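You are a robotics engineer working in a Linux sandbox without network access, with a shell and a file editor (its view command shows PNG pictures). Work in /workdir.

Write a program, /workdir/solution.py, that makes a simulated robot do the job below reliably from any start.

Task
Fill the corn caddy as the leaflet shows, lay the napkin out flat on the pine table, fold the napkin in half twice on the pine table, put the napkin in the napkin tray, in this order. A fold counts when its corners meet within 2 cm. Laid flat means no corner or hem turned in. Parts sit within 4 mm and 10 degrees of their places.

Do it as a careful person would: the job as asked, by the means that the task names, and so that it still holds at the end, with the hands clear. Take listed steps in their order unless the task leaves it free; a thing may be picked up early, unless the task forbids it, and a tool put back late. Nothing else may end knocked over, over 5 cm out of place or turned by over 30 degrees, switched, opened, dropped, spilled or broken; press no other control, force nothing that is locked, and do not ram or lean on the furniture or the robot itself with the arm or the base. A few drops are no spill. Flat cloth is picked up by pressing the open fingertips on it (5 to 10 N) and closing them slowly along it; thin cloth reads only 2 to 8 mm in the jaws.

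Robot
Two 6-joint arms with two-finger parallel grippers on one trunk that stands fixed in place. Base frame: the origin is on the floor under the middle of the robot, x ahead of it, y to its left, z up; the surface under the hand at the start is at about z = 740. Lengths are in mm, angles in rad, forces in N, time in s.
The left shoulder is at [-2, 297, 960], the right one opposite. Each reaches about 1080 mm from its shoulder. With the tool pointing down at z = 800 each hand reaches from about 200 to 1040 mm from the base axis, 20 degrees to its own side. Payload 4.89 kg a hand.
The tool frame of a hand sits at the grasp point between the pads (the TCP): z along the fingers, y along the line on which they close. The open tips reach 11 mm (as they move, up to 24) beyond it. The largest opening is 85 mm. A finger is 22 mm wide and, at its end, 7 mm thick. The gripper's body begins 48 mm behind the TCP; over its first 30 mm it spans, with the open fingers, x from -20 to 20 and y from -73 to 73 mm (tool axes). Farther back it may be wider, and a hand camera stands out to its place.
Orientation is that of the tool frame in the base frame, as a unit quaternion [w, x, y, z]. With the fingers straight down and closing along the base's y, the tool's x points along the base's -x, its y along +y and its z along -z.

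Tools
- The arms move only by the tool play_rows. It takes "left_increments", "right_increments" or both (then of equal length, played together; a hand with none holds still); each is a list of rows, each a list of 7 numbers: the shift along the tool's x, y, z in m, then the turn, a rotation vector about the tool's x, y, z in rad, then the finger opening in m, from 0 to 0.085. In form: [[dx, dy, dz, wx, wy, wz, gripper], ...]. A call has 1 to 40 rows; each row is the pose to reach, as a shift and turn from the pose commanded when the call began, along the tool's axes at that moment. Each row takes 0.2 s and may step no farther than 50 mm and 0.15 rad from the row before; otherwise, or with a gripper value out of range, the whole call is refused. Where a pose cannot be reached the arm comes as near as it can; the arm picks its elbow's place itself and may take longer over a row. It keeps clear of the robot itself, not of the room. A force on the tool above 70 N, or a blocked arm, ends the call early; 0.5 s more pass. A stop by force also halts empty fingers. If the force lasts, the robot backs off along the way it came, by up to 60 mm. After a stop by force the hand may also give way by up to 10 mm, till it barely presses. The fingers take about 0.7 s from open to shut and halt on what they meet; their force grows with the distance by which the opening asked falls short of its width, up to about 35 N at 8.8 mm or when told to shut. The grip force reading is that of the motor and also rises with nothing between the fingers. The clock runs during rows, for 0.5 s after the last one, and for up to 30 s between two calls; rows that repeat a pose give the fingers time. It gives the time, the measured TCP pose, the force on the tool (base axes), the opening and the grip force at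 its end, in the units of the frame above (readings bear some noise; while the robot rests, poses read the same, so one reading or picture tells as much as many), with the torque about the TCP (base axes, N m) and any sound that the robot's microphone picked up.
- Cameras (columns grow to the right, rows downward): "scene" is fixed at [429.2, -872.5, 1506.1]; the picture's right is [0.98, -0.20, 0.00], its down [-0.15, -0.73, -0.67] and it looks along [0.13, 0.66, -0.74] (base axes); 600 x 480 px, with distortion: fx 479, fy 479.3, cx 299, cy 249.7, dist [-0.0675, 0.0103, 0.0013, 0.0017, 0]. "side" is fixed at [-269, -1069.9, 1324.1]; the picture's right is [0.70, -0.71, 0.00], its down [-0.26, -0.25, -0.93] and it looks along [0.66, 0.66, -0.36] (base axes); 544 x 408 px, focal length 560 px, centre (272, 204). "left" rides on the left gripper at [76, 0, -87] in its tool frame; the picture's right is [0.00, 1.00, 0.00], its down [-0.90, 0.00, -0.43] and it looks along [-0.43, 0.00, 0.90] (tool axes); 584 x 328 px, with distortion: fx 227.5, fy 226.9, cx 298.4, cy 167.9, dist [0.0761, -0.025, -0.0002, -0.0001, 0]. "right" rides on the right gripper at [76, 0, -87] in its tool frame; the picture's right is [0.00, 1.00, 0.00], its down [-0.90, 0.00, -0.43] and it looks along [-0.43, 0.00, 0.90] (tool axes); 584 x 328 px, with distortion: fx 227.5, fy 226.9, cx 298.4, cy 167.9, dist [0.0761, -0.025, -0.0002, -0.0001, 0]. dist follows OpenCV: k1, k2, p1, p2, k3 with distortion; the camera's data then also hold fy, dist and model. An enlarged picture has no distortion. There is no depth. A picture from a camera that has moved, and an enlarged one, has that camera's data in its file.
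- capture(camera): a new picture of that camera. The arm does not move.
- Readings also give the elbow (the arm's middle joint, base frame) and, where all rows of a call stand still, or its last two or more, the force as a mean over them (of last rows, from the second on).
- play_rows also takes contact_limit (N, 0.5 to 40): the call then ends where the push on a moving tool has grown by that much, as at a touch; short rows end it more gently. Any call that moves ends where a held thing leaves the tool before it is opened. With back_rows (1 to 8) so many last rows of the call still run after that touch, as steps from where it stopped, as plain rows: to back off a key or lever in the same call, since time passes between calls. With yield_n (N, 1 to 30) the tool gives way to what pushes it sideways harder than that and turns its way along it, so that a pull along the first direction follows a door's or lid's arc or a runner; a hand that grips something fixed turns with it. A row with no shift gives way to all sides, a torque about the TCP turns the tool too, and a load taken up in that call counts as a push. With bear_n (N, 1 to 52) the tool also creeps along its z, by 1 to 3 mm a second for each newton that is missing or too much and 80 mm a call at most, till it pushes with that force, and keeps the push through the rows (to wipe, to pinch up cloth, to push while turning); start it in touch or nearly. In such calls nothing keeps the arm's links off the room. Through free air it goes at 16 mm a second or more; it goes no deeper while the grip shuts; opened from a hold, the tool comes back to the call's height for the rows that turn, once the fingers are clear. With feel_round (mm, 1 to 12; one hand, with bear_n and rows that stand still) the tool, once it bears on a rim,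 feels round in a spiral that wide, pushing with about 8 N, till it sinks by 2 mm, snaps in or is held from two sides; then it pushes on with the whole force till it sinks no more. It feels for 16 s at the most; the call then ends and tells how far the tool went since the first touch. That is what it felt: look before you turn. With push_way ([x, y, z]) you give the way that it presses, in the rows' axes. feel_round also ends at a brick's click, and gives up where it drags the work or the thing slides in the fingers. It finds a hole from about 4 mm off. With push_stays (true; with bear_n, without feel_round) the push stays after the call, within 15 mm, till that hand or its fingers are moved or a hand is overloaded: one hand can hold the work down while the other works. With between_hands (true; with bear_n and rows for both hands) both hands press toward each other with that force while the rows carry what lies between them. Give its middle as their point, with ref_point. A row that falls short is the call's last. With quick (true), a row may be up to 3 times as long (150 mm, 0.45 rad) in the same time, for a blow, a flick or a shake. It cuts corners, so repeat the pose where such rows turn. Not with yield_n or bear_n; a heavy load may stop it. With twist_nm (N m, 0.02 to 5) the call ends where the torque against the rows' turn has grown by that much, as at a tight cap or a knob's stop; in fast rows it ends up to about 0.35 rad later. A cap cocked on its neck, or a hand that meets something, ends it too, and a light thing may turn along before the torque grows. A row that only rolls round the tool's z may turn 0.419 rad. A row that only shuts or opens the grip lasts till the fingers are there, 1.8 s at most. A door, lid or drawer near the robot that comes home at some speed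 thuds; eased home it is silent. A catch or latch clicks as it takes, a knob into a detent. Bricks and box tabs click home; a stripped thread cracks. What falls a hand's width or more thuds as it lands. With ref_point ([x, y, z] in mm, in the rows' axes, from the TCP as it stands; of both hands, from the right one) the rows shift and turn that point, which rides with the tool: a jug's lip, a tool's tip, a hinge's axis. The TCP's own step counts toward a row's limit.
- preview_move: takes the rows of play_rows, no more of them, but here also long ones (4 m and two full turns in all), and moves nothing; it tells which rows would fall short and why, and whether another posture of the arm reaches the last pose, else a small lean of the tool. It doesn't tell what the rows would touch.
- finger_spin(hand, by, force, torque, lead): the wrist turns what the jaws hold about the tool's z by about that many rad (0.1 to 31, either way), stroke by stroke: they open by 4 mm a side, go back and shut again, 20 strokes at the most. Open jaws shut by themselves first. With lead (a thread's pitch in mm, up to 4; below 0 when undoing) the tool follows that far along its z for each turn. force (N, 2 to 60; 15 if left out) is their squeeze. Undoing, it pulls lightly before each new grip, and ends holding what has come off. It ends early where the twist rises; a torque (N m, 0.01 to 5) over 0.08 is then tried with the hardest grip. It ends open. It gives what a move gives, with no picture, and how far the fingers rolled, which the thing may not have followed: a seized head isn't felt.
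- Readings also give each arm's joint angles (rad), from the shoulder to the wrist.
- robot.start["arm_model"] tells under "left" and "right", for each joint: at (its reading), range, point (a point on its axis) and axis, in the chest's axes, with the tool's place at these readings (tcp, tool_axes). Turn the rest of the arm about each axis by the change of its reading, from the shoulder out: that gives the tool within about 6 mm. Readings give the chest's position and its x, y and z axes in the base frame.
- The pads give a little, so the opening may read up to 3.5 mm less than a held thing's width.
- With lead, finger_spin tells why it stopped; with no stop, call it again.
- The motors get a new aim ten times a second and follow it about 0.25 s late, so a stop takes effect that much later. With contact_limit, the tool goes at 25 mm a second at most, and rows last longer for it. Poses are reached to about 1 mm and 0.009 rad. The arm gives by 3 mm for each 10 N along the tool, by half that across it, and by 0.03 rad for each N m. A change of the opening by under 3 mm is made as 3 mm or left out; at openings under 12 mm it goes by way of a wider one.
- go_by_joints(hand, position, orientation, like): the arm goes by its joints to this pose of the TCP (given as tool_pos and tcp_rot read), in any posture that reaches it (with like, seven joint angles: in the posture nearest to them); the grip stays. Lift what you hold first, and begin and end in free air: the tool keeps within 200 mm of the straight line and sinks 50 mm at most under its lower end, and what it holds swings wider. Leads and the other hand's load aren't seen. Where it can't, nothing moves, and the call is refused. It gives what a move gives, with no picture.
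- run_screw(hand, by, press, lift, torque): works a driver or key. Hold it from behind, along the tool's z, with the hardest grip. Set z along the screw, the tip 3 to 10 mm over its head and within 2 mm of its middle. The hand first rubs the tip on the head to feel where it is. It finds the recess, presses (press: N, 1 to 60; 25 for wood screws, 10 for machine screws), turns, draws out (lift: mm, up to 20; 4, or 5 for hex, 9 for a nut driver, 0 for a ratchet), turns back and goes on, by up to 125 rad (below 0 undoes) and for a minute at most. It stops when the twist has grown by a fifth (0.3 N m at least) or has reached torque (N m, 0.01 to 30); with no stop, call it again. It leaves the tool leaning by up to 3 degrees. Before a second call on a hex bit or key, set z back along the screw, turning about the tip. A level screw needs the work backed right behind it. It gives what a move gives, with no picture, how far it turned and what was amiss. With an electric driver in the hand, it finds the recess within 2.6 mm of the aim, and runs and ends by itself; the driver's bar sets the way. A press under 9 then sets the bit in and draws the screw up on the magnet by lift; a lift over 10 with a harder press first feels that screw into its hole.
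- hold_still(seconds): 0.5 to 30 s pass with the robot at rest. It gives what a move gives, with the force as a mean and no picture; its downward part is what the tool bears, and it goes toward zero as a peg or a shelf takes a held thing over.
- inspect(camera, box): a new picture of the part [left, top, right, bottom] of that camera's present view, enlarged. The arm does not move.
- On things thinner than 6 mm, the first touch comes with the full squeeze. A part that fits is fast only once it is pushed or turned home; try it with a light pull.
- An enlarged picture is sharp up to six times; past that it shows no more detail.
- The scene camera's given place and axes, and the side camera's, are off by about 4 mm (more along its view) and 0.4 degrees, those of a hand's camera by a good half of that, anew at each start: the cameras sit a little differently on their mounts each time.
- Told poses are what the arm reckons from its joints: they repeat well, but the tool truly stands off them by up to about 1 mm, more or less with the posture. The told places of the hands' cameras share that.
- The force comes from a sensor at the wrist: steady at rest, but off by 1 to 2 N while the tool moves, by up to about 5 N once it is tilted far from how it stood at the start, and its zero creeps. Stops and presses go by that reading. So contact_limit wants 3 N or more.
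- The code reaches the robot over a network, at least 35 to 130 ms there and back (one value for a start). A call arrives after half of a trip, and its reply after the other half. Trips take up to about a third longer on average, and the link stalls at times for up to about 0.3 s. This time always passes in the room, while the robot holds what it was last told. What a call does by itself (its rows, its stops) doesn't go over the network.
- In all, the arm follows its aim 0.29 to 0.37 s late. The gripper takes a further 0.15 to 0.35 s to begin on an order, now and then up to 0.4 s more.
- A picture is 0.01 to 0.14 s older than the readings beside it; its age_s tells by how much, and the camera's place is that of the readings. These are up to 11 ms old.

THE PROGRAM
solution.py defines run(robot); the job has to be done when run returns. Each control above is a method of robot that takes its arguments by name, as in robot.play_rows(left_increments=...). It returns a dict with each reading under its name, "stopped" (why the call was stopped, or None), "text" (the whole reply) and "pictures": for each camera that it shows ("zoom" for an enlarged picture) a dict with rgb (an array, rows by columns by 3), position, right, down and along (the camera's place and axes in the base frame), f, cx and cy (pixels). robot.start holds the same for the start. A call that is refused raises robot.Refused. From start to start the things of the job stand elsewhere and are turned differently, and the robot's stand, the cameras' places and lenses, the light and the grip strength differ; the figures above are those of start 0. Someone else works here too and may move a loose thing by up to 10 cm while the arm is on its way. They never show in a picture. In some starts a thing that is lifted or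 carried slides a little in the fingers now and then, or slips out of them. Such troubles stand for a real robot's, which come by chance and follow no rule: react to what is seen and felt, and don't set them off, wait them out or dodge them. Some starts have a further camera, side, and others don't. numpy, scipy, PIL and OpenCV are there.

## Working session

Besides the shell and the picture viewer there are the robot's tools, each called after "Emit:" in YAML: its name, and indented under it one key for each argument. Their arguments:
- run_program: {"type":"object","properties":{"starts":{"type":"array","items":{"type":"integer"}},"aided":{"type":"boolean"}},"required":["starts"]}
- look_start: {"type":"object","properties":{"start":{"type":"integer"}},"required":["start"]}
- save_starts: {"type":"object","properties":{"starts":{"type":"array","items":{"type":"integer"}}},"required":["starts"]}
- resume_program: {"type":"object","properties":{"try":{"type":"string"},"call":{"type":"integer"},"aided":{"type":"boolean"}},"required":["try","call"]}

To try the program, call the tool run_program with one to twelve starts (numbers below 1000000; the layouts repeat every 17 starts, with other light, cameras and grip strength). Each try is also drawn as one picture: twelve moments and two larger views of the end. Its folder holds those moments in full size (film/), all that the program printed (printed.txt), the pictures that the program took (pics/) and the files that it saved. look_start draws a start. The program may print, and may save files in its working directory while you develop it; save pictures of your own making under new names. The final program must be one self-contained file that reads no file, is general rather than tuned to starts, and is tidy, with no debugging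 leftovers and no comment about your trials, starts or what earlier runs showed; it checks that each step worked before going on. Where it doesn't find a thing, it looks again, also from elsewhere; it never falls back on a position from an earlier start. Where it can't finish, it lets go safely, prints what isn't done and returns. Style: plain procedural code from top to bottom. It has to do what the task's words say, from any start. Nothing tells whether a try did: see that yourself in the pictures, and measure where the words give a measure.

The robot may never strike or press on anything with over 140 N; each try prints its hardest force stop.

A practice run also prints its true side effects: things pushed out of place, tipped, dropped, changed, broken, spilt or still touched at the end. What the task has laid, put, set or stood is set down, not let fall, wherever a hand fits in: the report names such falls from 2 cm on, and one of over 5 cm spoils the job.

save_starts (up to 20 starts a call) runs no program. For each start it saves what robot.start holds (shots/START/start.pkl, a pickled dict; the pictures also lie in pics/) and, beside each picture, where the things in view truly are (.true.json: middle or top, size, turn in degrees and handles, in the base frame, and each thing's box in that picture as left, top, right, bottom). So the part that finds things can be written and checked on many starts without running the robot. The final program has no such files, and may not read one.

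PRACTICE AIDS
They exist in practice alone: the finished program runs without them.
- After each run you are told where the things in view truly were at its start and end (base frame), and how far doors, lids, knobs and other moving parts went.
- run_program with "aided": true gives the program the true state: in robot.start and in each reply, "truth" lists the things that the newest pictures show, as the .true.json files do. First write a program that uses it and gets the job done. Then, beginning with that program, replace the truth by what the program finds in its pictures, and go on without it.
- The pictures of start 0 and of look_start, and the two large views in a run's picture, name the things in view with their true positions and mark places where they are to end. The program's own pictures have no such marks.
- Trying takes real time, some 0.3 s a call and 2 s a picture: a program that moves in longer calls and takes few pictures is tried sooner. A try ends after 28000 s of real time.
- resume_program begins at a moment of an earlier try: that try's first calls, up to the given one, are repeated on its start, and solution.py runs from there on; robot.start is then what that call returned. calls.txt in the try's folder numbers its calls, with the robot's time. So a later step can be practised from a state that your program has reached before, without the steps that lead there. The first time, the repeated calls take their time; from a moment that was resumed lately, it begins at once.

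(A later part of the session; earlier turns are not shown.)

```bash
cd /workdir && cat src/60_napkin.py
```

```text
# ---------------------------------------------------------------- looking for the tray and the napkin

def aside(hand, z):
    """A pose beside the lane that keeps this hand out of the other one's way."""
    side = 1 if hand == 'left' else -1
    return at_height(state['lane'] + (-30, side * 310), z), down(-side * 70), 85


def look_down(hand, at, back):
    """Holds a hand's camera high over the table, `back` from `at` towards its own side."""
    side, other, state['bearing'] = 1 if hand == 'left' else -1, HANDS[hand == 'left'], {}
    spot = min(at[0], state['edge'] + 336), min(at[1] + side * (back - 76), 450)
    hurry([{other: aside(other, 1000), hand: (at_height(spot, 1153), down(-side * 90), 85)}, {hand: ()}])


def square_round(centre, half, z=TABLE):
    return at_height(centre, z) + half * np.array([(1, 1, 0), (-1, 1, 0), (-1, -1, 0), (1, -1, 0)])


def footprint(base):
    return SHAPES[base['kind']]['pieces'][0]['half'] * (1, 1, 0) + (5, 5, 0) * np.array(base['kind'] == 'tray')


def tray_near(spot):
    """The tray, once two looks at it agree."""
    look_down('left', spot, 100)
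    tray = find_base('tray', [photo(None, 'left')], spot, 330)
    for back in (60, 40, 80):
        if not tray:
            break
        look_down('left', tray['p'], back)
        before, tray = tray['p'], find_base('tray', [photo(square_round(tray['p'], 165), 'left')], tray['p'], 330)
        if tray and dist(before[:2], tray['p'][:2]) < 20:
            return tray
    return None


def find_tray():
    """Looks for the tray, first where it was last seen, and lays out the lane: the clear strip between it and the caddy."""
    last = [state['tray']['p'][:2]] if 'tray' in state else []
    for spot in last + [state['lane'] + shift for shift in ((-50, 300), (-50, 100), (-50, 480), (100, 300))]:
        tray = tray_near(spot)
        if tray:
            state['tray'] = thing('tray', at_height(tray['p'], TABLE), turned(UP, wrap(heading(tray['R'][:, 0]), 90)))
            low = max(base['p'][1] + np.abs(base['R'][1]) @ footprint(base) for base in (state['caddy'], *state['board']))
            state['lane'][1] = (low + tray['p'][1] - np.abs(tray['R'][1]) @ footprint(tray)) / 2
            dev_tray(tray, low)  #dev
            return True
    return False


def beside(base, points):
    """How far the points lie outside the outline of the caddy, the board or the tray."""
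    return (np.abs((points - base['p'][:2]) @ base['R'][:2, :2]) - footprint(base)[:2]).max(-1)


def clearance(points):
    return np.min([beside(base, points) for base in (state['caddy'], state['tray'], *state['board'])], 0)


def room_at(points):
    """How much bare table there is round each of the points."""
    return np.minimum(points[..., 0] - state['edge'] + 4, clearance(points))


def look_at_napkin(at, back=128, z=TABLE + 2):
    """Maps the napkin from above, with its uppermost layer taken to be at height `z`."""
    hand = HANDS[int(at[1] < state['lane'][1] + 150)]
    look_down(hand, at, back)
    rgb, seen, origin = top_map(photo(square_round(at, 100 + back), hand), at, 300, z)
    cloth = cloth_map(rgb, seen, z > TABLE + 10)
    if cloth:
        cloth['origin'] = origin
    dev_view(rgb, seen, origin, cloth)  #dev
    return cloth


def find_napkin():
    """Looks for the napkin in the lane and then beside it, and once more if it was not all in view."""
    for shift in ((0, 0), (-40, 320), (0, -320), (110, 0), (0, 560)):
        cloth = look_at_napkin(state['lane'] + shift)
        if cloth and cloth['cut']:
            cloth = look_at_napkin(cloth['middle'] + cloth['origin']) or cloth
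        if cloth:
            return cloth
    return None


# ---------------------------------------------------------------- holding the napkin

ON_TABLE = TABLE + TIP + 5          # TCP height with the fingertips just above the cloth
PLATFORM = 150                      # the front of the robot's own stand
OVERHANG = 19                       # so much of the napkin sticks out over the table's edge without drooping
SCOOP = 32                          # the lean of the fingers when one of them reaches under it


def abreast(centre, facing, span, z, opening=None, rows=1, tilt=0):
    """A leg with the fingertips of both hands on a line through `centre` that lies across `facing`.

    The cameras are on the outside. Till the next look a hand may have been given a splay, which points it outwards
    and keeps its wrist off its shoulder, or half a turn, which keeps its last joint off its stop.
    """
    across = towards(facing + 90)
    leg = {'rows': rows}
    for hand, side in zip(HANDS, (1, -1)):
        lean, (spin, splay) = turned([*across, 0], -tilt), state['bearing'].get(hand, (0, 0))
        R = lean @ down(facing - side * 90 + spin, -splay)
        tip = at_height(centre + side * across * span / 2, z - TIP) + 11 * abs(towards(splay)[1]) * lean[:, 2]
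        leg[hand] = (tip - TIP * R[:, 2], R, opening)
    return leg


def at_rest(rows=1):
    return {'left': (), 'right': (), 'rows': rows}


def line_of(left, right):
    return (left + right) / 2, wrap(heading(left - right) - 90), dist(left, right)


def hands_line():
    return line_of(*[(p + TIP * R[:, 2])[:2] for p, R in map(pose, HANDS)])


def hands_for(p, q):
    """The two points as (left, right) for two hands at once, or None where the arms or the fingers have no room for that."""
    options = []
    for left, right in ((p, q), (q, p)):
        facing = line_of(left, right)[1]
        reach = max(dist(left, ARM_AXIS['left']), dist(right, ARM_AXIS['right']))
        wrists = left + 100 * unit((60, 290) - left), right + 100 * unit((60, -290) - right)
        room = min(dist(a, b) for a in (left, wrists[0]) for b in (right, wrists[1]))
        if -93 <= facing <= 112 and reach < 885 and room > 128 and room_at(np.array([p, q])).min() > 13:
            options.append((abs(facing) + reach / 10, left, right))
    return min(options, key=lambda option: option[0])[1:] if options else None


def holding(hand):
    return 0.6 < width(hand) < 20 and state['opening'][hand] == 0


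def closing(opening):
    """The openings, row by row, by which the fingers shut slowly."""
    return [*np.linspace(opening, 13, int((opening - 13) / 3.3) + 1), 0, 0, 0]


def false_push(hands):
    """The most that the sensor of one of these free hands reads as an upward push."""
    log('zero', [state['now'][hand + '_force'] for hand in HANDS])  #dev
    return float(np.clip(max(state['now'][hand + '_force'][2] for hand in hands), 0, 4))


def press_shut(hands, force, resting=()):
    """Presses the open fingertips on the cloth and draws them slowly together; `resting` hands only press."""
    legs = [{**{h: () for h in resting}, **{h: (pose(h)[0] + pose(h)[1][:, 0] * 0.4 * (-1) ** k, None, gap) for h in hands}}
            for k, gap in enumerate(closing(max(state['opening'][h] for h in hands)))]
    if not glide(legs, bear_n=force):
        glide([{h: (pose(h)[0] + UP, None, 0) for h in hands}])


def come_down(left, right, opening, clear=0, tilt=0):
    """Brings the fingertips to just above two points of the cloth, and tells whether they got there."""
    centre, facing, span = line_of(left, right)
    goal = abreast(centre, facing, span, ON_TABLE + clear, rows=2, tilt=tilt)
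    way = [abreast(centre, facing, max(span, 240), 900, opening), abreast(centre, facing, span, 840, tilt=tilt)]
    if clearance(np.array([left, right])).min() > 24 + opening / 2:
        hurry(way + [goal])
    elif hurry(way + [abreast(centre, facing, span, 802, tilt=tilt)]):
        glide([goal], contact_limit=15)
    if not all(dist(pose(h)[0], goal[h][0]) < 8 for h in HANDS): log('SHORT', info())  #dev
    return all(dist(pose(h)[0], goal[h][0]) < 8 for h in HANDS)


def risen(z):
    return {h: (at_height(pose(h)[0], max(pose(h)[0][2], z)),) for h in HANDS}


def rise(z=865):
    hurry([risen(z)])


def pinch(left, right, opening, force, shifts):
    """Pinches the cloth up at two points; a hand that gets or keeps nothing tries again, wider and shifted."""
    if not come_down(left, right, opening):
        return False
    aims, hands = dict(zip(HANDS, (left, right))), HANDS
    for k in range(4):
        if k:
            aims = {h: aims[h] + shift * (h in hands) for h, shift in zip(HANDS, shifts)}
            glide([{h: (at_height(aims[h], ON_TABLE + 14),) for h in hands}, {**{h: (None, None, opening + 5 * k) for h in hands}, 'rows': 3},
                   {**{h: (at_height(aims[h], ON_TABLE),) for h in HANDS}, 'rows': 2}])
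        press_shut(hands, force + 4 * bool(k))
        log('pinch', k, info())  #dev
        if max(map(width, HANDS)) > 3:
            glide([{**{h: (at_height(aims[h], ON_TABLE + 26),) for h in HANDS}, 'rows': 2}, at_rest(2)])
            log('lifted', info())  #dev
        hands = [h for h in HANDS if width(h) < 1.1]
        if not hands:
            break
    return all(holding(h) for h in HANDS)


def carry(legs, **options):
    return glide(legs, carrying=True, **options) and all(holding(h) for h in HANDS)


def open_and_rise(opening):
    glide([{**{h: (None, None, opening) for h in HANDS}, 'rows': 3}, at_rest()])
    rise()


def let_slide_out(ahead, tilt, opening=22):
    """Opens the leaning hands off the finger that lies under the cloth, and draws that finger out forwards."""
    lean = np.radians(tilt)
    places = {h: pose(h)[0] + np.r_[-np.cos(lean) * ahead, np.sin(lean)] * opening / 2 for h in HANDS}
    upright = turned([*left_of(ahead), 0], -0.6 * tilt)
    glide([{**{h: (places[h], None, opening) for h in HANDS}, 'rows': 3}, at_rest(),
           {**{h: (places[h] + np.r_[ahead * 0.6 * tilt, 4],) for h in HANDS}, 'rows': 3},
           {h: (places[h] + np.r_[ahead * 0.45 * tilt, 95], upright @ pose(h)[1]) for h in HANDS}])


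def lay_down_held():
    """Lays whatever the hands still hold of the napkin down in the lane, and lets go."""
    log('LOST', info())  #dev
    holders, lane = [h for h in HANDS if holding(h)], state['lane']
    lifted = any(pose(h)[0][2] > 850 or clearance(pose(h)[0][:2]) < 10 for h in holders)
    if lifted:
        rise(1000)
    if lifted and len(holders) == 1:
        hand, other = holders[0], HANDS[holders[0] == 'left']
        hurry([{other: aside(other, 1080), hand: (at_height(lane - (130, 0), 1200), down(-90 if hand == 'left' else 90))}])
        glide([{hand: (at_height(lane + (190, 0), 790),)}, {hand: (at_height(lane + (200, 0), ON_TABLE + 2),)}])
    elif lifted:
        span = hands_line()[2]
        glide([abreast(lane - (90, 0), 0, span, 1100), abreast(lane + (150, 0), 0, span, ON_TABLE + 4)])
    elif holders:
        glide([{h: (at_height(pose(h)[0], ON_TABLE + 2),) for h in holders}], contact_limit=6)
    open_and_rise(50)


def slide(left, right, turn, shift, stretch=0):
    """Presses the shut fingertips on two points of the napkin, turns it about the left one and shifts it."""
    _, facing, span = line_of(left, right)
    steps = np.linspace(0, 1, 6 + int(abs(turn) / 12 + dist(shift, 0) / 30))[1:]
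    path = np.array([(left + f * shift, left + f * shift - towards(facing + f * turn + 90) * (span + f * stretch)) for f in steps])
    legs = [abreast(*line_of(*points), ON_TABLE + 1) for points in path]
    return bool(hands_for(left, right) and clearance(path).min() > 13 and come_down(left, right, 0, 1) and playable(legs) and
                glide([at_rest(4), *legs, at_rest()], turn=0.148, bear_n=6 + false_push(HANDS)))


def slide_to_edge(outline, left, right, y=None, stretch=0):
    """Slides the napkin till the first side of its outline, given from the left, overhangs the table's edge. Gives the new outline.

    Unless that side's middle is to go to `y`, it only keeps far enough from the right shoulder to be scooped.
    """
    turn = wrap(90 - heading(outline[0] - outline[1]))
    moved = (outline - left) @ turned(UP, -turn)[:2, :2] + left
    at = moved[:2].mean(0)
    shift = (state['edge'] - OVERHANG, max(at[1], -72) if y is None else y) - at
    return moved + shift if slide(left, right, turn, shift, stretch) else None


def scoop(y, span, thick=0, slope=SCOOP):
    """The legs that bring one finger of each hand before the table's edge, then under what overhangs, and then shut on that."""
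    def lower_tip(x, z, lean, rows, opening=85, asked=85):
        sin, cos = towards(90 - lean)
        short = TIP - reach_of_tips(opening)
        centre = np.array([max(state['edge'] + x + cos * opening / 2 + sin * short, PLATFORM + 116), y])
        return abreast(centre, 0, span, z + TIP + sin * opening / 2 - cos * short, asked, rows, lean)
    low = TABLE - 37 + thick
    return ([lower_tip(-29, TABLE + 50, 12, 2), lower_tip(-29, TABLE + 25, 12, 1)],
            [lower_tip(-29, low + 25, 19, 2), lower_tip(-12, low, slope, 4), lower_tip(-4, low + 3, slope, 2)],
            [lower_tip(-4, TABLE + 6, slope, 5), lower_tip(-2, TABLE + 7, slope, 1), lower_tip(0, TABLE + 8, slope, 1, 85, 73),
             lower_tip(6, TABLE + 11, slope, 5, 24, 13), lower_tip(7, TABLE + 12, slope, 2, 2, 0)])


def too_cramped(y, span, slope=SCOOP):
    """The hands that have no room for this scoop."""
    before, under, shut = scoop(y, span + 12, 0, slope)
    lifted = {h: (shut[-1][h][0] + (-2, 0, 55), shut[-1][h][1]) for h in HANDS}
    return falling_short([in_lane(150, 950, 300), *before, *under, shut[0], lifted, *shut[-1:] * (slope > SCOOP)])


def splay_to_scoop(y, span):
    """Gives each hand the least splay with which the scoop can be made, and tells whether there is one."""
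    state['bearing'] = {hand: (0, 0) for hand in HANDS}
    while sum(splay for _, splay in state['bearing'].values()) <= 42:
        short = too_cramped(y, span)
        if not short:
            log('splay', state['bearing'])  #dev
            return True
        for hand in short:
            state['bearing'][hand] = (0, state['bearing'][hand][1] + 7)
    state['bearing'] = {}
    return False


def take_by_faces(y, span, thick=0, slope=SCOOP):
    """Scoops the overhanging side up with one finger of each hand and shuts the other one on it from above."""
    before, under, shut = scoop(y, span, thick, slope)
    if hurry([risen(815), *before]) and glide(under):
        peek('under')  #dev
        glide([*shut, at_rest()])
    peek('faces')  #dev
    return all(holding(h) for h in HANDS)


def room_to_scoop():
    return state['edge'] - PLATFORM > 90


# ---------------------------------------------------------------- laying the napkin flat

PATIENCE = 1600                     # seconds after which the napkin is not taken up anew
FLAP = 46                           # pinches stay this far from a hem, so that they crease no corner


def footing(cloth, point, along, opening):
    """The place near `point` where both open fingertips stand on the cloth, clear of everything else."""
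    near = point + np.dstack(np.meshgrid(np.arange(-50, 51, 1.5), np.arange(-50, 51, 1.5))).reshape(-1, 2)
    half = opening / 2
< truncated lines 324-514 >
..., tucks, share, stroked, pleated = 0, 0, 0, 0, 0, 0, False, False
    scoops, folded = 3 * room_to_scoop(), 'open side' in state
    while state['now']['clock'] < PATIENCE:
        cloth, loose = find_napkin(), state.pop('open side', np.zeros(2))
        if cloth and (pleated and cloth['share'] > 0.8 or (way < 0 or cloth['share'] > 0.93) and overhangs(cloth)):
            draw_back(cloth)
            cloth, pleated = find_napkin(), False
        if cloth is None:
            return None
        if dev_late(): return None  #dev
        sheet = top_layer(cloth)
        hem, corner = flaws(sheet) if sheet else (SIDE, SIDE)
        tucks += bool(sheet and not stroked and 9 <= hem < 16 and (sheet['excess'] < -7).sum() < 9)
        if hem < (9 if tucks < 4 else 16) and corner < 6.5 and cloth['share'] > 0.95 and hands_for(*midline(sheet)):
            return sheet
        if sheet and not stroked and shortfalls(cloth, sheet):
            for crease, short in shortfalls(cloth, sheet):
                stroke_out(crease, short)
            stroked = True
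            continue
        bundles = bundles + 1 if cloth['share'] < 0.33 else 0
        stuck = turns > 2 or turns > 1 and cloth['share'] < share + 0.03
        near = scoops and not (stuck or loose.any()) and end_hem(cloth, -1, 24, 250 if cloth['share'] < 0.78 else 334)
        narrow = cloth['share'] > 0.78 and not end_hem(cloth, -1, 24, 334)
        hem = choose_hem(cloth, way, stuck and way or narrow, loose)
        choice = hem or not (loose.any() or bundles > 2) and choose_tips(cloth, way)
        log('TURN' if near else 'PASS', choice and not near and (choice[1].round(1), bool(choice[2]), not hem))  #dev
        if misses >= 2 or not (near or choice):
            fetch(cloth, np.array([-way, 0]) if bundles > 2 else loose)
            way, misses, bundles = 1, 0, 0
        else:
            way = turn_over(*near) if near else spread(*choice, not hem, scoops, folded and cloth['share'] < 0.53)
            misses, scoops = 0 if way else misses + 1, scoops - bool(near and not way)
        pleated = bool(way > 0 and not scoops and hem and hem[1][0] < -0.8)
        turns, share, stroked = (turns + 1 if way else 3) if near else 0, cloth['share'], False
    return None


# ---------------------------------------------------------------- folding the napkin and putting it away

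def midline(sheet):
    """The two points, near one first, at which the flat napkin is pinched for its first fold."""
    near, far = sheet['rim'][[1, 3], 12]
    insets = 15 - np.minimum(sheet['excess'][[1, 3], 12], 0)
    return near + insets[0] * unit(far - near), far - insets[1] * unit(far - near)


def corners_of(cloth):
    """The corners of the folded napkin: near left, near right, far right and far left."""
    box = box_of(cloth) + cloth['origin']
    near, far = np.split(box[np.argsort(box[:, 0])], 2)
    return np.array([*near[np.argsort(-near[:, 1])], *far[np.argsort(far[:, 1])]])


def within(box, k, onward, backward):
    """The point that lies so far along the two sides of the box from its corner `k`."""
    return box[k] + onward * unit(box[(k + 1) % 4] - box[k]) + backward * unit(box[k - 1] - box[k])


def fold_over(facing, ahead, end, run, taut, bite, lean):
    """With the fold line `bite` deep in the fingers: lifts the napkin clear and draws it down along `ahead` to `end`."""
    centre, was, span = hands_line()
    hang = ON_TABLE + SIDE / 2 - bite
    start, tilt = end - run * ahead, -lean * np.sign(ahead @ towards(facing))
    held = carry([abreast(centre, was, span - 1, 800, rows=2), abreast(centre, was, span - 1, 860, rows=2),
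                  abreast(centre, was, taut, hang + 18, rows=2),
                  abreast(start, facing, taut, hang + 18, rows=4), abreast(start, facing, taut, hang + 10, rows=2)])
    if held and carry([abreast(start + 0.3 * run * ahead, facing, taut, hang - 32, rows=3, tilt=0.4 * tilt),
                       abreast(end - 0.3 * run * ahead, facing, taut, 795, tilt=0.85 * tilt),
                       abreast(end - 30 * ahead, facing, taut, 778, rows=2, tilt=tilt),
                       abreast(end, facing, taut, ON_TABLE + 5, rows=2, tilt=tilt)]):
        let_slide_out(ahead, lean)
    else:
        lay_down_held()


def half_gap(half):
    """How far the upper corners of the halved napkin are from those beneath, going by how the lower layer stands out."""
    rim, excess = half['rim'], half['excess']
    along = unit(rim[2, -1] - rim[2, 0])
    gaps = []
    for skew, end, hem, fold in (((rim[0, 0] - rim[2, -1]) @ along, excess[3, 21], excess[0, 2], np.median(excess[2, 15:23])),
                                 ((rim[2, 0] - rim[0, -1]) @ along, excess[1, 3], excess[0, 22], np.median(excess[2, 2:10]))):
        gaps.append(np.hypot(end if end > 3 else max(skew - 3, 0), hem if hem > 3 else 2 * max(fold, 0)))
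    log('gap', np.round(gaps), np.round([half['beyond'], flaws(half)[1]]))  #dev
    return max(gaps)


def neat_half(cloth, red_corner):
    half = cloth and top_layer(cloth, 1, red_corner)
    if half: log('ears', dog_eared(cloth, half, 0), dog_eared(cloth, half, -1), half['excess'][2, [0, -1]].min())  #dev
    return bool(half and half_gap(half) < 13 + state['slack'] and half['beyond'] < 25 and flaws(half)[1] < 11 and
                (half['excess'][2, [0, -1]] > (-9, -17)).all() and not dog_eared(cloth, half, 0) and not dog_eared(cloth, half, -1))


def first_fold(sheet):
    """Folds the flat napkin over the midline that runs away from the robot. Gives its corners if they meet."""
    points, state['bearing'] = midline(sheet), {'right': (180, 0)}
    along = unit(points[0] - points[1])
    if not pinch(*points, 42, 12, (-4 * along, 4 * along)):
        return lay_down_held()
    end = state['lane'] + (-38, -50)
    end[1] = min(end[1], ARM_AXIS['right'][1] + np.sqrt(876 ** 2 - (end[0] + 100) ** 2) - 220)
    fold_over(90, towards(-90), end, 220, hands_line()[2] + SIDE - 32 - dist(*points), 17, 30)
    state['open side'] = towards(90)
    cloth = look_at_napkin(end + (8, 70), 110, TABLE + 4)
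    return corners_of(cloth) if neat_half(cloth, sheet['red_corner']) else None


def quarter_gap(quarter, mirrored=False):
    """How far apart the four corners of the folded napkin are, going by how the lower layers stand out round the top one."""
    excess = quarter['excess'][[0, 3, 2, 1], ::-1] if mirrored else quarter['excess']
    lengthwise = max(excess[3, 19:22].max(), 0) + 2 * max(excess[1, 3:6].mean() + 1, 0)
    crosswise = max(excess[0, 3:6].max(), 0) + max(excess[2, 19:22].max() + 1, 0)
    log('gap', np.round([excess[3, 19:22].max(), excess[1, 3:6].mean(), excess[0, 3:6].max(), excess[2, 19:22].max(), quarter['beyond'], np.hypot(lengthwise, crosswise)]))  #dev
    return np.hypot(lengthwise, crosswise)


def neat_quarter(cloth, most, red_corner, hems_side=(0, 1), mirrored=False):
    quarter = cloth and top_layer(cloth, 2, red_corner, hems_side)
    if quarter: log('ears', dog_eared(cloth, quarter, -mirrored), quarter['excess'].min())  #dev
    return bool(quarter and quarter_gap(quarter, mirrored) < most and quarter['excess'].min() > -12 and
                not dog_eared(cloth, quarter, -mirrored))


def overhang_end(box, red_corner):
    """Slides the halved napkin till its near end is seen to overhang the table's edge. Gives its corners then."""
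    for allowed in (6, 7, 10):
        inset = max(29, state['edge'] + 16 - box[:2, 0].min())
        aim = slide_to_edge(box, within(box, 0, 18, inset), within(box, 1, inset, 18))
        rise()
        cloth = look_at_napkin((box if aim is None else aim).mean(0), 110, TABLE + 4)
        half = cloth and top_layer(cloth, 1, red_corner)
        if not half:
            break
        box = half['rim'][:, -1]
        log('overhang', (state['edge'] - box[:2, 0]).round())  #dev
        if np.abs(state['edge'] - OVERHANG - box[:2, 0]).max() < allowed:
            return box
    return None


def take_both_layers(box, red_corner):
    """Takes the near end of the halved napkin by its faces, once more if the jaws got one layer only. Gives its corners."""
    for attempt in range(2):
        box = overhang_end(box, red_corner)
        if box is None:
            break
        hurry([abreast(box[:2].mean(0) + (60, 0), 0, 240, 950, 85)])
        y, span = box[:2, 1].mean(), dist(*box[:2]) - 32
        slope = next((slope for slope in (45, 39) if not too_cramped(y, span, slope)), SCOOP)
        log('slope', slope)  #dev
        if take_by_faces(y, span, 0, slope) and max(map(width, HANDS)) > 1.75:
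            return box
        lay_down_held()
        cloth = look_at_napkin(box.mean(0), 110, TABLE + 4)
        if not neat_half(cloth, red_corner):
            break
        box = corners_of(cloth)
    return None


def fold_end_over(box, red_corner):
    """Lays the near end of the halved napkin on its far end. Gives the middle of the result."""
    box = take_both_layers(box, red_corner)
    if box is None:
        return None
    (centre, _, span), (end, facing, _) = hands_line(), line_of(box[3], box[2])
    way = end - (28 + state['edge'] - centre[0]) * towards(facing) - centre
    if not carry([abreast(centre + f * way, f * facing, span + 5, TABLE + TIP + z, None, rows, tilt) for f, z, tilt, rows in
                  ((0.1, 50, 24, 2), (0.43, 147, 10, 4), (0.53, 147, 0, 2), (0.72, 112, -15, 3), (0.87, 65, -25, 3), (1, 15, -30, 3))]):
        return lay_down_held()
    let_slide_out(towards(facing), 30)
    return end - (SIDE / 4, 0)


def fold_by_midline(box):
    """Folds the halved napkin over its short midline, for want of room at the table's edge. Gives the middle of the result.

    The right hand pinches at the folded edge. The left one shuts on the open edge while the right one
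    drags the napkin along, so that the table doesn't hold the lower layer back.
    """
    left, right = box[[0, 3]].mean(0), box[[1, 2]].mean(0)
    along, opening = unit(right - left), 51
    if not come_down(left + 19 * along, right - 12 * along, opening):
        return lay_down_held()
    press_shut(['right'], 10, ['left'])
    p, q = pose('left')[0], pose('right')[0]
    glide([at_rest()] + [{'left': (p + at_height(6 * k * along, 0), None, gap), 'right': (q + at_height((6 * k + 3) * along, 0),)}
                         for k, gap in enumerate([opening] + closing(opening), 1)] + [at_rest()], bear_n=14)
    fold_over(0, towards(180), state['lane'] + (-120, 10), 300, hands_line()[2] - 1, 22, 30)
    return state['lane'] + (-50, 10)


def second_fold(box, red_corner):
    """Folds the halved napkin again, with the fold towards the robot. Gives its corners if they meet."""
    at = fold_end_over(box, red_corner) if room_to_scoop() else fold_by_midline(box)
    if at is None:
        return None
    state['open side'] = towards(45)
    cloth = look_at_napkin(at, 50, TABLE + 7)
    return corners_of(cloth) if neat_quarter(cloth, 15.5 + state['slack'], -red_corner if room_to_scoop() else red_corner) else None


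def take_first_fold(box):
    """Turns the folded napkin so that its first fold overhangs the table's edge, and takes that by its faces."""
    box = slide_to_edge(np.roll(box, -1, 0), within(box, 0, 20, 32), within(box, 2, 31, 20))
    return box is not None and take_by_faces(box[1, 1] + 82, 134, 5)


def shove_up_fold(box):
    """Holds the folded napkin down with one finger of each hand while the other shoves its last fold up against it."""
    inward = at_height(left_of(unit(box[1] - box[0])), 0)
    if come_down(within(box, 0, 16, 12), within(box, 1, 12, 16), 36, 4, 6):
        glide([{h: (pose(h)[0] + inward * (36 - max(gap, 6)) / 2, None, gap) for h in HANDS} for gap in [36] + closing(36)], bear_n=8)
    return all(holding(h) for h in HANDS)


def tray_path(span, way, back, splay):
    """The legs that draw the hanging napkin into the tray, `way` along it from `back` behind its middle, and then rise from it."""
    tray, facing = state['tray']['p'][:2], heading(state['tray']['R'][:, 0])
    state['bearing'] = {hand: (0, splay) for hand in HANDS}
    return [abreast(tray + forward * way * towards(facing), facing, span, z, None, rows, -way * lean) for forward, z, lean, rows in
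            ((-back - 5, 975, 28, 1), (-back, 938, 28, 3), (-back * 0.6 - 8, 920, 28, 2), (-42, 888, 24, 2), (4, 838, 20, 2),
             (46, 800, 16, 2), (68, ON_TABLE + 15, 15, 2), (78, ON_TABLE + 110, 6, 1))]


def into_tray(box, red_corner):
    """Draws the folded napkin in over the tray's rim, which keeps its free edges straight. Tells whether it lies folded there."""
    if not find_tray():
        return False
    state['open side'] = towards(-45 if room_to_scoop() else 45)
    if not (take_first_fold(box) if room_to_scoop() else shove_up_fold(box)):
        return lay_down_held()
    centre, was, span = hands_line()
    tray, facing = state['tray']['p'][:2], heading(state['tray']['R'][:, 0])
    lift = [abreast(centre + (25, 0), was, span, 815, rows=2, tilt=22), abreast(centre + (110, 0), was, span, 975, tilt=15)]
    options = [(way, back, splay) for way, back in ((1, 140), (1, 115), (-1, 140), (-1, 115), (1, 90)) for splay in (0, -15)]
    way, back, splay = next(((way, back, splay) for way, back, splay in options if
                             playable(lift[1:] + tray_path(span - 5, way, back + 12, splay))), options[-2])
    log('way', way, back, splay)  #dev
    ahead, path = way * towards(facing), tray_path(span, way, back, splay)
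    if not (carry(lift + path[:2]) and carry(path[2:-1])):
        return lay_down_held()
    let_slide_out(ahead, 15, 30)
    (x, y), side = red_corner, towards(facing + 90)
    red_corner, hems_side = (y * ahead - way * x * side, -ahead) if room_to_scoop() else (way * x * ahead + y * side, side)
    state['open side'] = unit(hems_side + way * left_of(hems_side))
    cloth = look_at_napkin(tray, 50, TABLE + 13)
    return (neat_quarter(cloth, 18 + state['slack'] / 2, red_corner, hems_side, way > 0) and
            beside(state['tray'], cloth['outline'] + cloth['origin']).max() < 0)


def put_napkin_away():
    """Lays the napkin flat, folds it twice and puts it in the tray, starting over when a step fails. Gives what is not done."""
    state['lane'] = np.array([state['edge'] + 230, state['caddy']['p'][1] + 320])
    if not find_tray():
        return 'the tray was not found, and the napkin was left alone'
    for attempt in range(8):
        sheet, state['slack'] = lay_flat(), min(1.3 * attempt, 4)
        if sheet is None:
            return 'the napkin is not laid flat, folded or put in its tray'
        log('FOLD1')  #dev
        half = first_fold(sheet)
        if half is not None: log('FOLD2')  #dev
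        quarter = None if half is None else second_fold(half, sheet['red_corner'])
        if quarter is not None: log('TRAY')  #dev
        if quarter is not None and into_tray(quarter, sheet['red_corner']):
            return None
    return 'the napkin is not neatly folded in its tray'
```

```bash
cd /workdir && sed -n 320,520p src/60_napkin.py
```

```text
def footing(cloth, point, along, opening):
    """The place near `point` where both open fingertips stand on the cloth, clear of everything else."""
    near = point + np.dstack(np.meshgrid(np.arange(-50, 51, 1.5), np.arange(-50, 51, 1.5))).reshape(-1, 2)
    half = opening / 2
    feet = near[:, None] + [a * along + b * left_of(along) for a in (-8, 0, 8) for b in (-half - 5, -half, 0, half, half + 5)]
    cover = sample(cloth['mask'], feet).mean(1) - (room_at(feet + cloth['origin']).min(1) < 8)
    return near[np.argmax(cover * 120 - dist(near, point))] + cloth['origin']


def choose_hem(cloth, way, sideways, loose):
    """The hands' points at the best hem, its inward direction and whether it is a whole side.

    Preferred are the `loose` side of a fold and the hem that trailed when the napkin was last drawn along `way`.
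    """
    best = None
    for score, a, b, straight in hems(cloth) if cloth['share'] > 0.33 else []:
        along = unit(b - a)
        inward = left_of(along)
        score *= 1 + (0.2 * abs(inward[1]) if sideways else 0.35 * way * inward[0]) - 0.6 * inward @ loose + 0.06 * np.random.rand()
        if score > (best[0] if best else 115):
            points = hands_for(footing(cloth, a + 14 * along + FLAP * inward, along, 40),
                               footing(cloth, b - 14 * along + FLAP * inward, along, 40))
            if points:
                best = score, points, inward, dist(a, b) > 305 and straight > 0.9
    return best and best[1:]


def choose_tips(cloth, way):
    """The hands' points near two tips of a heap that have all the rest on one side, and the way to that rest."""
    points, sharp = tips(cloth)
    best = None
    for i in range(len(points)):
        for j in range(i):
            along = unit(points[i] - points[j])
            inward = left_of(along) * np.sign((cloth['middle'] - points[i]) @ left_of(along))
            score = sharp[i] + sharp[j] + ((cloth['outline'] - points[i]) @ inward).min() / 200 + way * inward[0] / 8 + np.random.rand() / 12
            if dist(points[i], points[j]) > 140 and (best is None or score > best[0]):
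                inset = 36 if dist(points[i], points[j]) > 190 else 20
                pair = hands_for(*[footing(cloth, p + inset * unit(cloth['middle'] - p), along, 44) for p in points[[i, j]]])
                if pair:
                    best = score, pair, inward, False
    return best and best[1:]


def fetch(cloth, loose):
    """Takes the napkin by one hand, from the table or out of the tray, and drapes it along the lane.

    Where a `loose` corner is known to lie that way, only its uppermost layer is pinched, so that the folds fall open.
    """
    depth = cv2.distanceTransform(cloth['mask'], cv2.DIST_L2, 5)
    spots = np.argwhere(depth > min(30, depth.max() - 1))[:, ::-1]
    places = spots + cloth['origin']
    room = np.clip(np.maximum(room_at(places), -beside(state['tray'], places) - 11), 0, 45)
    place = places[np.argmax(8 * room + dist(spots, cloth['middle']) + spots @ (3 * loose + np.random.randn(2) / 8))]
    hand, other = sorted(HANDS, key=lambda h: dist(place, ARM_AXIS[h]))
    log('FETCH', hand, place.round())  #dev
    hurry([{other: aside(other, 1050), hand: (at_height(place, 950), down(-90 if hand == 'left' else 90), 52)}])
    for opening, force in ((33, 6), (41, 8), (52, 10))[0 if loose.any() else 2:]:
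        hurry([{hand: (at_height(place, 805),)}, {hand: (None, None, opening), 'rows': 2}])
        glide([{hand: (at_height(place, ON_TABLE - 4),)}], contact_limit=4)
        press_shut([hand], force)
        glide([{hand: (at_height(place, 805),), 'rows': 3}])
        log('pinch', info())  #dev
        if holding(hand):
            break
    glide([{hand: (at_height(place, 1120),)}], carrying=True)
    lay_down_held()


def in_lane(x, z, span, tilt=0, rows=1):
    """A leg with both hands abreast in the lane, `x` behind the table's edge."""
    return abreast(np.array([state['edge'] + x, state['lane'][1]]), 0, span, z, None, rows, tilt)


def over_the_edge(span, length):
    """The legs that lower the hanging napkin in front of the table and start it back over the edge, so that its end trails."""
    z = TABLE + TIP + length - 80
    return [in_lane(-25, z, span, -15, 3), in_lane(70, z + 10, span, -15, 3), in_lane(180, z - 15, span, -15, 3)]


def spread(points, inward, whole_side, heap, scooping, layered):
    """Lifts the napkin by two points and drapes it along the lane. Gives the way it was drawn along x, or 0.

    A `layered` napkin is pinched narrowly, which leaves the lower layers out. Without `scooping` under the table's edge, a whole near side is drawn back to hang over that edge.
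    """
    along = unit(points[0] - points[1])
    way = -1 if whole_side and inward[0] > 0.5 and not scooping and np.random.rand() < 0.8 else 1
    opening, force = (33, 7) if layered else (44, 9) if heap else (40, 9)
    if not pinch(*points, opening, force, (3 * inward - 4 * along, 3 * inward + 4 * along)):
        lay_down_held()
        return 0
    centre, facing, span = hands_line()
    x, top, tilt = (416, 1095, 0) if way < 0 else (-25, 1100 if whole_side else 1185, -15)
    over = centre + 90 * inward
    over[0] = np.clip(over[0], state['edge'] + 35, state['edge'] + 370)
    held = carry([abreast(centre + 20 * inward, facing, span - 5, 830, rows=2), abreast(over, 0.7 * facing, span - 6, 1060),
                  in_lane(x, top, max(span - 7, 150), tilt)], step=70, turn=0.22, quick=True)
    if held and not whole_side:
        glide([in_lane(x, top, SIDE - 5, tilt)], contact_limit=3)
        span = hands_line()[2] - 6
    if way < 0:
        legs = [in_lane(x, 1070, span - 4, rows=2), in_lane(38, 810, span - 3, -15), in_lane(-12, ON_TABLE + 9, span - 2, -20, 2)]
    else:
        end = 375 if heap else 400
        legs = over_the_edge(span - 4, 290 if whole_side else 340) + [
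            in_lane(end - 40, 818, span - 3, -5), in_lane(end, 806, span - 2, rows=2), in_lane(end - 18, ON_TABLE + 2, span - 2, rows=3)]
    if not (held and carry(legs)):
        lay_down_held()
        return 0
    open_and_rise(44)
    return way


def end_hem(cloth, way, inset, least):
    """The ends, left one first, of a hem of that least length that faces `way` along x, and two points `inset` behind it to press on."""
    for _, a, b, straight in hems(cloth) if cloth['share'] > 0.48 else []:
        inward = left_of(unit(b - a))
        if -way * inward[0] > 0.8 and dist(a, b) > least and straight > 0.8:
            ends = []
            for p, q in ((a, b), (b, a))[::-way]:
                along, off = (cloth['outline'] - p) @ unit(q - p), (cloth['outline'] - p) @ inward
                ends.append(p + inward * np.median(off[(along > 10) & (along < 40) & (off < 40)]))
            ends = np.array(ends) + cloth['origin']
            lines = [p + inset * inward + np.arange(18, 60, 2)[:, None] * unit(q - p) for p, q in (ends, ends[::-1])]
            return ends, [line[np.argmax(clearance(line) > 16)] for line in lines]
    return None


def turn_over(ends, points):
    """Takes the near hem by its faces, which creases nothing, and lays the napkin down on its other side."""
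    y, span, end = state['lane'][1], min(dist(*ends), SIDE) - 38, min(388, 762 - state['edge'])
    if not splay_to_scoop(y, span):
        return 0
    if not (slide_to_edge(ends, *points, y, 4) is not None and take_by_faces(y, span) and
            carry([in_lane(35, 812, span, 20, 2), in_lane(70, 1030, span, 8), in_lane(-25, 1135, span, -15)], step=70, quick=True) and
            carry(over_the_edge(span, SIDE - 18) + [in_lane(end - 48, 826, span, -24), in_lane(end, 779, span, -30, 3)])):
        lay_down_held()
        return 0
    let_slide_out(towards(0), 30)
    return 1


def overhangs(cloth):
    return cloth['outline'][:, 0].min() + cloth['origin'][0] < state['edge'] + 4


def draw_back(cloth):
    """Draws the napkin away by its far corners: back from over the table's edge, or out of a pleat."""
    hem = end_hem(cloth, 1, 12, 260)
    if hem:
        (centre, facing, _), lane = line_of(*hem[1]), state['lane']
        away = max(lane[0] + 175 - centre[0], 25 + SIDE * min(1 - cloth['share'], 0.17))
        slide(*hem[1], -facing, np.array([away, np.clip(lane[1] - centre[1], -30, 30)]), 6)
        rise()


def shortfalls(cloth, sheet):
    """The places where the hem of a nearly open napkin is turned in, each with the way from there to where it belongs."""
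    outline, found = cloth['outline'] + cloth['origin'], []
    rim, short = sheet['rim'].reshape(-1, 2), -sheet['excess'].ravel()
    while 6.5 < short.max() < 21 and len(found) < 4:
        place = rim[short.argmax()]
        crease = outline[dist(outline, place).argmin()]
        found.append((crease, unit(place - crease) * (short.max() + 1)))
        short[dist(rim, place) < 70] = 0
    return found


def stroke_out(crease, way):
    """Pushes a turned-up bit of the hem over outwards with the side of the shut fingertips, and smooths it down."""
    depth, out = dist(way, 0), unit(way)
    path = np.array([at_height(crease + (front - 11) * out, ON_TABLE + up) for front, up in
                     ((-depth - 11, -1), (4 - 0.8 * depth, -1), (0, 0.4 * depth - 1), (depth + 6, 0.15 * depth))])
    hand, other = HANDS if crease[1] > state['lane'][1] else HANDS[::-1]
    log('STROKE', crease.round(), way.round(), room_at(path[:, :2]).min().round())  #dev
    if room_at(path[:, :2]).min() > 12:
        hurry([{other: aside(other, 1000), hand: (at_height(path[0], 870), down(wrap(heading(out), 180)), 0)}, {hand: (path[0] + 12 * UP,)}])
        glide([{hand: (p,)} for p in path], contact_limit=8)
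        peek('stroke', hand)  #dev
        glide([{hand: (at_height(pose(hand)[0], ON_TABLE - 4),)}], contact_limit=4)
        rise()


def flaws(sheet):
    """How far the worst hem, and the worst corner, of the uppermost layer falls short."""
    short = np.clip(-sheet['excess'], 0, None)
    return short[:, 2:-2].max(), (short[:, 0] - np.hypot(short[:, 2], np.roll(short[:, -3], 1))).max()


def lay_flat():
    """Spreads the napkin until it is seen to lie flat in the lane. Gives its sheet, or None.

    A hem that trails comes out flat, so the passes go end for end; when that gains nothing, a side is taken instead.
    """
    way, misses, turns, bundles, tucks, share, stroked, pleated = 0, 0, 0, 0, 0, 0, False, False
    scoops, folded = 3 * room_to_scoop(), 'open side' in state
    while state['now']['clock'] < PATIENCE:
        cloth, loose = find_napkin(), state.pop('open side', np.zeros(2))
        if cloth and (pleated and cloth['share'] > 0.8 or (way < 0 or cloth['share'] > 0.93) and overhangs(cloth)):
            draw_back(cloth)
            cloth, pleated = find_napkin(), False
```

```bash
cd /workdir && cat src/70_run.py dev/n2.py && cat src/10_base.py
```

```text
# ---------------------------------------------------------------- the job

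def park_left():
    hurry([{'left': (at_height(pose('left')[0], 1080),)}, {'left': ((420, 430, 1080), down(-20), 85)}])


def empty_seats():
    return 'the caddy lacks: ' + ', '.join(SEATS[k][0] for k in range(len(SEATS)) if k not in state['seated'])


def do_job():
    """Takes the steps in their order, and gives what is not done."""
    park_left()
    if not any(find_caddy() and calibrate() for attempt in range(4)):
        return 'the caddy was not found, so nothing was begun'
    if not fill_caddy():
        return empty_seats() + '; the napkin was left alone'
    log('CADDY', round(time.time() - state['t0'])); state['caddy_done'] = state['now']['clock']  #dev
    undone = [put_napkin_away()]
    log('RESULT', undone[0])  #dev
    park_left()
    if not (check_seats() or fill_caddy()):
        undone.append(empty_seats())
    return '; '.join(filter(None, undone))


def set_down_and_clear():
    """Lowers each hand that grips something till it touches, opens it, and raises both."""
    for hand in HANDS:
        if 0.6 < width(hand) and state['opening'][hand] < width(hand) - 0.5:
            glide([{hand: (at_height(pose(hand)[0], ON_TABLE),)}], contact_limit=5)
            glide([{hand: (None, None, min(width(hand) + 25, 85)), 'rows': 4}])
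    rise(950)


def run(robot):
    state.clear()
    state.update(robot=robot, now=robot.start, seated=[], loose=[], board=[], failed=[], bearing={})
    state['opening'] = {hand: min(width(hand), 85) for hand in HANDS}
    state['lenses'] = {hand: (robot.start['pictures'][hand], pose(hand)) for hand in HANDS}
    state['mount'] = {hand: np.zeros(6) for hand in HANDS}
    state.update(truth=robot.start.get('truth'), t0=time.time())  #dev
    try:
        undone = do_job()
    except (robot.Refused, ValueError, IndexError, cv2.error) as error:
        import traceback; log('CRASH', traceback.format_exc())  #dev
        undone = f'the job was broken off ({error})'
    set_down_and_clear()
    print('Not done: ' + undone if undone else 'Done: the caddy is filled and the napkin lies folded in its tray.')
import inspect as _i
def run_preview(robot):
    scene(robot,1); state.update(up=2,most=99); hurry([in_lane(160,1000,320)]); real={h:pose(h) for h in HANDS}; now=dict(state['now'])
    for no in (10,16,8,4):
        state['now']=now
        try: layout(no)
        except IndexError: log('scene',no,'unknown'); continue
        one(robot,real)
def one(robot,real):
    global look_at_napkin, find_tray, peek
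    lane=state['lane'].copy()
    class V:
        def __init__(s): s.now=dict(state['now'])
        def ask(s,a,keep):
            rows={}
            for h in HANDS:
                p,R=pose(h); r=np.array(a.get(h+'_increments') or [[0]*7]*len(a.get('left_increments') or a['right_increments']))
                r=r[::-1][::keep][::-1]; P,Q=real[h]
                way=[(at_height((P+p)/2,max(p[2],950)),Q),(p,R)]+[(p+R@x[:3]*1000,R@Rotation.from_rotvec(x[3:6]).as_matrix()) for x in r]
                rows[h+'_increments']=[[*(Q.T@(u-P)/1000).tolist(),*Rotation.from_matrix(Q.T@U).as_rotvec().tolist(),0.02] for u,U in way]
                rows[h]=way
            return robot.preview_move(**{k:v for k,v in rows.items() if k not in HANDS}),rows
        def preview_move(s,**a):
            r,rows=s.ask(a,1)
            for l in r['text'].split('\n'):
                if 'fall short' in l:
                    k=int(re.search(r'\(row (\d+)',l).group(1))-1; h=l.split()[0]; log('   pre',h,rows[h][k][0].round(),l[l.index('(row'):].split('; no')[0].split('; ano')[0])
            return r
        def play_rows(s,**a):
            r,rows=s.ask(a,1 if len(a.get('left_increments') or a['right_increments'])<30 else 2)
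            for l in r['text'].split('\n'):
                if 'fall short' in l:
                    k=int(re.search(r'\(row (\d+)',l).group(1))-1; h=l.split()[0]
                    if k>1: log('SHORT',[f.function for f in _i.stack()[3:7] if f.function not in ('glide','hurry','carry')][0],h,rows[h][k][0].round(),l[l.index('(row'):].split('; no')[0].split('; ano')[0])
            n=dict(s.now)
            for h in HANDS:
                p,R=rows[h][-1]; q=Rotation.from_matrix(R).as_quat(); n[h+'_tool_pos']=p; n[h+'_tcp_rot']=[q[3],*q[:3]]
                if a.get(h+'_increments'): n[h+'_width']=max(a[h+'_increments'][-1][6]*1000,2.5)
            n['stopped']=None; n['text']=''; s.now=n; return n
    state['robot']=V()
    src=[3,7,8,9,10]; base='044_start6'; o=np.array([584,-45])
    if not room_to_scoop(): src=[1,2,3,4,5,6,7,8]; base='044_start11'; o=np.array([433,-4])
    def look_at_napkin(at,back=128,z=0):
        look_down(HANDS[int(at[1] < state['lane'][1] + 150)],at,back)
        if not src: return None
        d=np.load('/workdir/runs/%s/map%02d.npz'%(base,src.pop(0))); c=cloth_map(d['rgb'],d['seen'],not src); c['origin']=d['o']+lane-o; return c
    def find_tray(): state['lane']=lane.copy(); return True
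    peek=lambda *a:0
    if room_to_scoop():
        log('scoop',splay_to_scoop(lane[1],317)); state['bearing']={}
        for sl in (45,39): log('fold',sl,too_cramped(-35,145,sl),too_cramped(-72,145,sl))

def dev_keep(pic): pass
def run(robot):
    begin(robot); no=startno(robot)
    if no==1: return run_preview(robot)
    state.update(seated=list(range(7)),loose=[],board=[],failed=[],limit=2900,most=22)
    hurry([{'left':([420,430,1080],down(-20),85)}])
    any(find_caddy() and calibrate() for k in range(3)); survey()
    log('RESULT',put_napkin_away(),layers())
    globals()['find_tray']=lambda:state.__setitem__('lane',lane.copy()) or True
    lane=state['lane'].copy()
    while not dev_late() and state['now']['clock']<PATIENCE: log('RESULT',put_napkin_away(),layers())
"""Fills the corn caddy, then spreads the napkin, folds it twice and lays it in its tray.

Lengths are in mm and angles in degrees, in the base frame.
"""
import re
import time  #dev

import cv2
import numpy as np
from scipy import ndimage
from scipy.spatial.transform import Rotation

TABLE = 740.0                       # height of the table top
TIP = 24.0                          # shut fingertips reach this far beyond the TCP
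HANDS = ('left', 'right')
ARM_AXIS = {'left': np.array([60.0, 420.0]), 'right': np.array([60.0, -420.0])}
UP = np.array([0.0, 0.0, 1.0])

state = {}                          # the robot, its newest readings and what has been found


# ---------------------------------------------------------------- geometry

def unit(v):
    return np.asarray(v, float) / (np.linalg.norm(v, axis=-1, keepdims=True) + 1e-12)


def dist(a, b):
    return np.linalg.norm(np.subtract(a, b), axis=-1)


def heading(v):
    return np.degrees(np.arctan2(v[1], v[0]))


def towards(angle):
    return np.array([np.cos(np.radians(angle)), np.sin(np.radians(angle))])


def left_of(u):
    return np.stack([-u[..., 1], u[..., 0]], -1)


def wrap(angle, period=360):
    return (angle + period / 2) % period - period / 2


def at_height(p, z):
    return np.array([p[0], p[1], z], float)


def turned(axis, angle):
    return Rotation.from_rotvec(unit(axis) * np.radians(angle)).as_matrix()


def down(yaw, tilt=0):
    """The tool pointing down with its camera on the side opposite `yaw`; `tilt` swings the fingers towards `yaw`."""
    return turned(UP, yaw) @ np.diag([-1.0, 1.0, -1.0]) @ turned([0, 1, 0], -tilt)


# ---------------------------------------------------------------- moving

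def act(name, **args):
    reply = getattr(state['robot'], name)(**args)
    if 'left_tool_pos' in reply:
        state['now'] = reply
    if 'truth' in reply: state['truth'] = reply['truth']  #dev
    if reply.get('stopped'): log('stopped', name, reply['stopped'][:230])  #dev
    return reply


def pose(hand):
    w, x, y, z = state['now'][hand + '_tcp_rot']
    return np.array(state['now'][hand + '_tool_pos'], float), Rotation.from_quat([x, y, z, w]).as_matrix()


def width(hand):
    return state['now'][hand + '_width']


def track_of(legs, step, turn):
    """Cuts legs into rows. A leg maps a hand to (place, axes, opening), None for unchanged; 'rows' is its least length."""
    hands = [h for h in HANDS if any(h in leg for leg in legs)]
    last = {h: (*pose(h), state['opening'][h]) for h in hands}
    track = []
    for leg in legs:
        goal, spin, rows = {}, {}, leg.get('rows', 1)
        for h in hands:
            asked = (*leg.get(h, ()), None, None, None)
            goal[h] = [old if new is None else np.array(new, float) for old, new in zip(last[h], asked)]
            spin[h] = Rotation.from_matrix(last[h][1].T @ goal[h][1]).as_rotvec()
            rows = max(rows, int(np.ceil(max(dist(goal[h][0], last[h][0]) / step, np.linalg.norm(spin[h]) / turn))))
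        for f in np.arange(1, rows + 1) / rows:
            track.append({h: (last[h][0] + (goal[h][0] - last[h][0]) * f,
                              last[h][1] @ Rotation.from_rotvec(spin[h] * f).as_matrix(),
                              last[h][2] + (goal[h][2] - last[h][2]) * f) for h in hands})
        last = goal
    return track


def increments(track):
    rows = {}
    for h in track[0]:
        p, R = pose(h)
        rows[h + '_increments'] = [[*(R.T @ (row[h][0] - p) / 1000).tolist(),
                                    *Rotation.from_matrix(R.T @ row[h][1]).as_rotvec().tolist(),
                                    float(np.clip(row[h][2], 0, 85)) / 1000] for row in track]
    return rows


def glide(legs, step=45, turn=0.135, carrying=False, **options):
    """Plays the legs and tells whether they ran to their end, passing over a few rows that are out of reach.

    Only a hand that is carrying stops for a lost hold.
    """
    track, missed = track_of(legs, step, turn), 0
    while track:
        far = any(dist(track[0][h][0], pose(h)[0]) > 1.08 * step or
                  Rotation.from_matrix(pose(h)[1].T @ track[0][h][1]).magnitude() > 1.08 * turn for h in track[0])
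        if far:
            track = track_of([track[0]], step, turn) + track[1:]
        part = track[:40]
        reply = act('play_rows', **increments(part), **options)
        stopped, short = reply['stopped'], re.search(r'out of reach.*', reply['text'])
        if short: log('FELL', info(), short.group()[42:190])  #dev
        row = re.search(r'row (\d+)', stopped or (short.group() if short else ''))
        done = min(int(row.group(1)), len(part)) if row else len(part)
        for h, (_, _, opening) in part[done - 1].items():
            state['opening'][h] = float(opening)
        missed += bool(short)
        if missed > 4 or stopped and (carrying or 'left the tool' not in stopped):
            return False
        track = track[done - bool(stopped and done > 1):]
    return True


def falling_short(legs):
    reply = act('preview_move', **increments(track_of(legs, 4000, 7)))
    return [hand for hand in HANDS if reply.get(hand + ' hand would fall short')]


def playable(legs):
    return not falling_short(legs)


def hurry(legs, **options):
    return glide(legs, step=100, turn=0.3, quick=True, **options)


# ---------------------------------------------------------------- pictures

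def capture(camera):
    return act('capture', camera=camera)['pictures'][camera]


def enlarge(camera, box):
    return act('inspect', camera=camera, box=[int(round(b)) for b in box])['pictures']['zoom']


def lens(pic):
    K = np.array([[pic['f'], 0, pic['cx']], [0, pic.get('fy', pic['f']), pic['cy']], [0, 0, 1.0]])
    return K, np.array(pic.get('dist', [0.0] * 5), float), np.array([pic['right'], pic['down'], pic['along']], float)


def project(pic, points):
    K, d, axes = lens(pic)
    c = (np.asarray(points, float) - pic['position']) @ axes.T
    z = np.maximum(c[..., 2], 1e-3)
    x, y = c[..., 0] / z, c[..., 1] / z
    r2 = np.minimum(x * x + y * y, 3.0)
    k = 1 + d[0] * r2 + d[1] * r2 * r2
    u = x * k + 2 * d[2] * x * y + d[3] * (r2 + 2 * x * x)
    v = y * k + d[2] * (r2 + 2 * y * y) + 2 * d[3] * x * y
    return np.stack([K[0, 0] * u + K[0, 2], K[1, 1] * v + K[1, 2]], -1)


def top_map(pic, centre, half=300, z=TABLE + 2):
    """The picture redrawn from straight above at 1 mm a pixel, where it has data, and the place of its first pixel."""
    g = np.arange(-half, half, dtype=float)
    X, Y = np.meshgrid(centre[0] + g, centre[1] + g)
    px = project(pic, np.dstack([X, Y, np.full_like(X, z)])).astype(np.float32)
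    h, w = pic['rgb'].shape[:2]
    seen = (px[..., 0] > 0) & (px[..., 0] < w - 1) & (px[..., 1] > 0) & (px[..., 1] < h - 1)
    return cv2.remap(pic['rgb'], px[..., 0], px[..., 1], cv2.INTER_LINEAR), seen, np.array(centre[:2], float) - half


def disc(r):
    return cv2.getStructuringElement(cv2.MORPH_ELLIPSE, (2 * r + 1, 2 * r + 1))


def smooth(img, sigma):
    return cv2.GaussianBlur(np.float32(img), (0, 0), sigma)


def grow(mask, r):
    return cv2.distanceTransform(np.uint8(~(mask > 0)), cv2.DIST_L2, 5) <= r


def local_mean(img, where, sigma):
    if not where.any():
        return np.zeros_like(img)
    return (smooth(img * where, sigma) + 1e-3 * img[where].mean()) / (smooth(where, sigma) + 1e-3)


def sample(img, points):
    p = np.round(points).astype(int)
    return img[np.clip(p[..., 1], 0, img.shape[0] - 1), np.clip(p[..., 0], 0, img.shape[1] - 1)]
```

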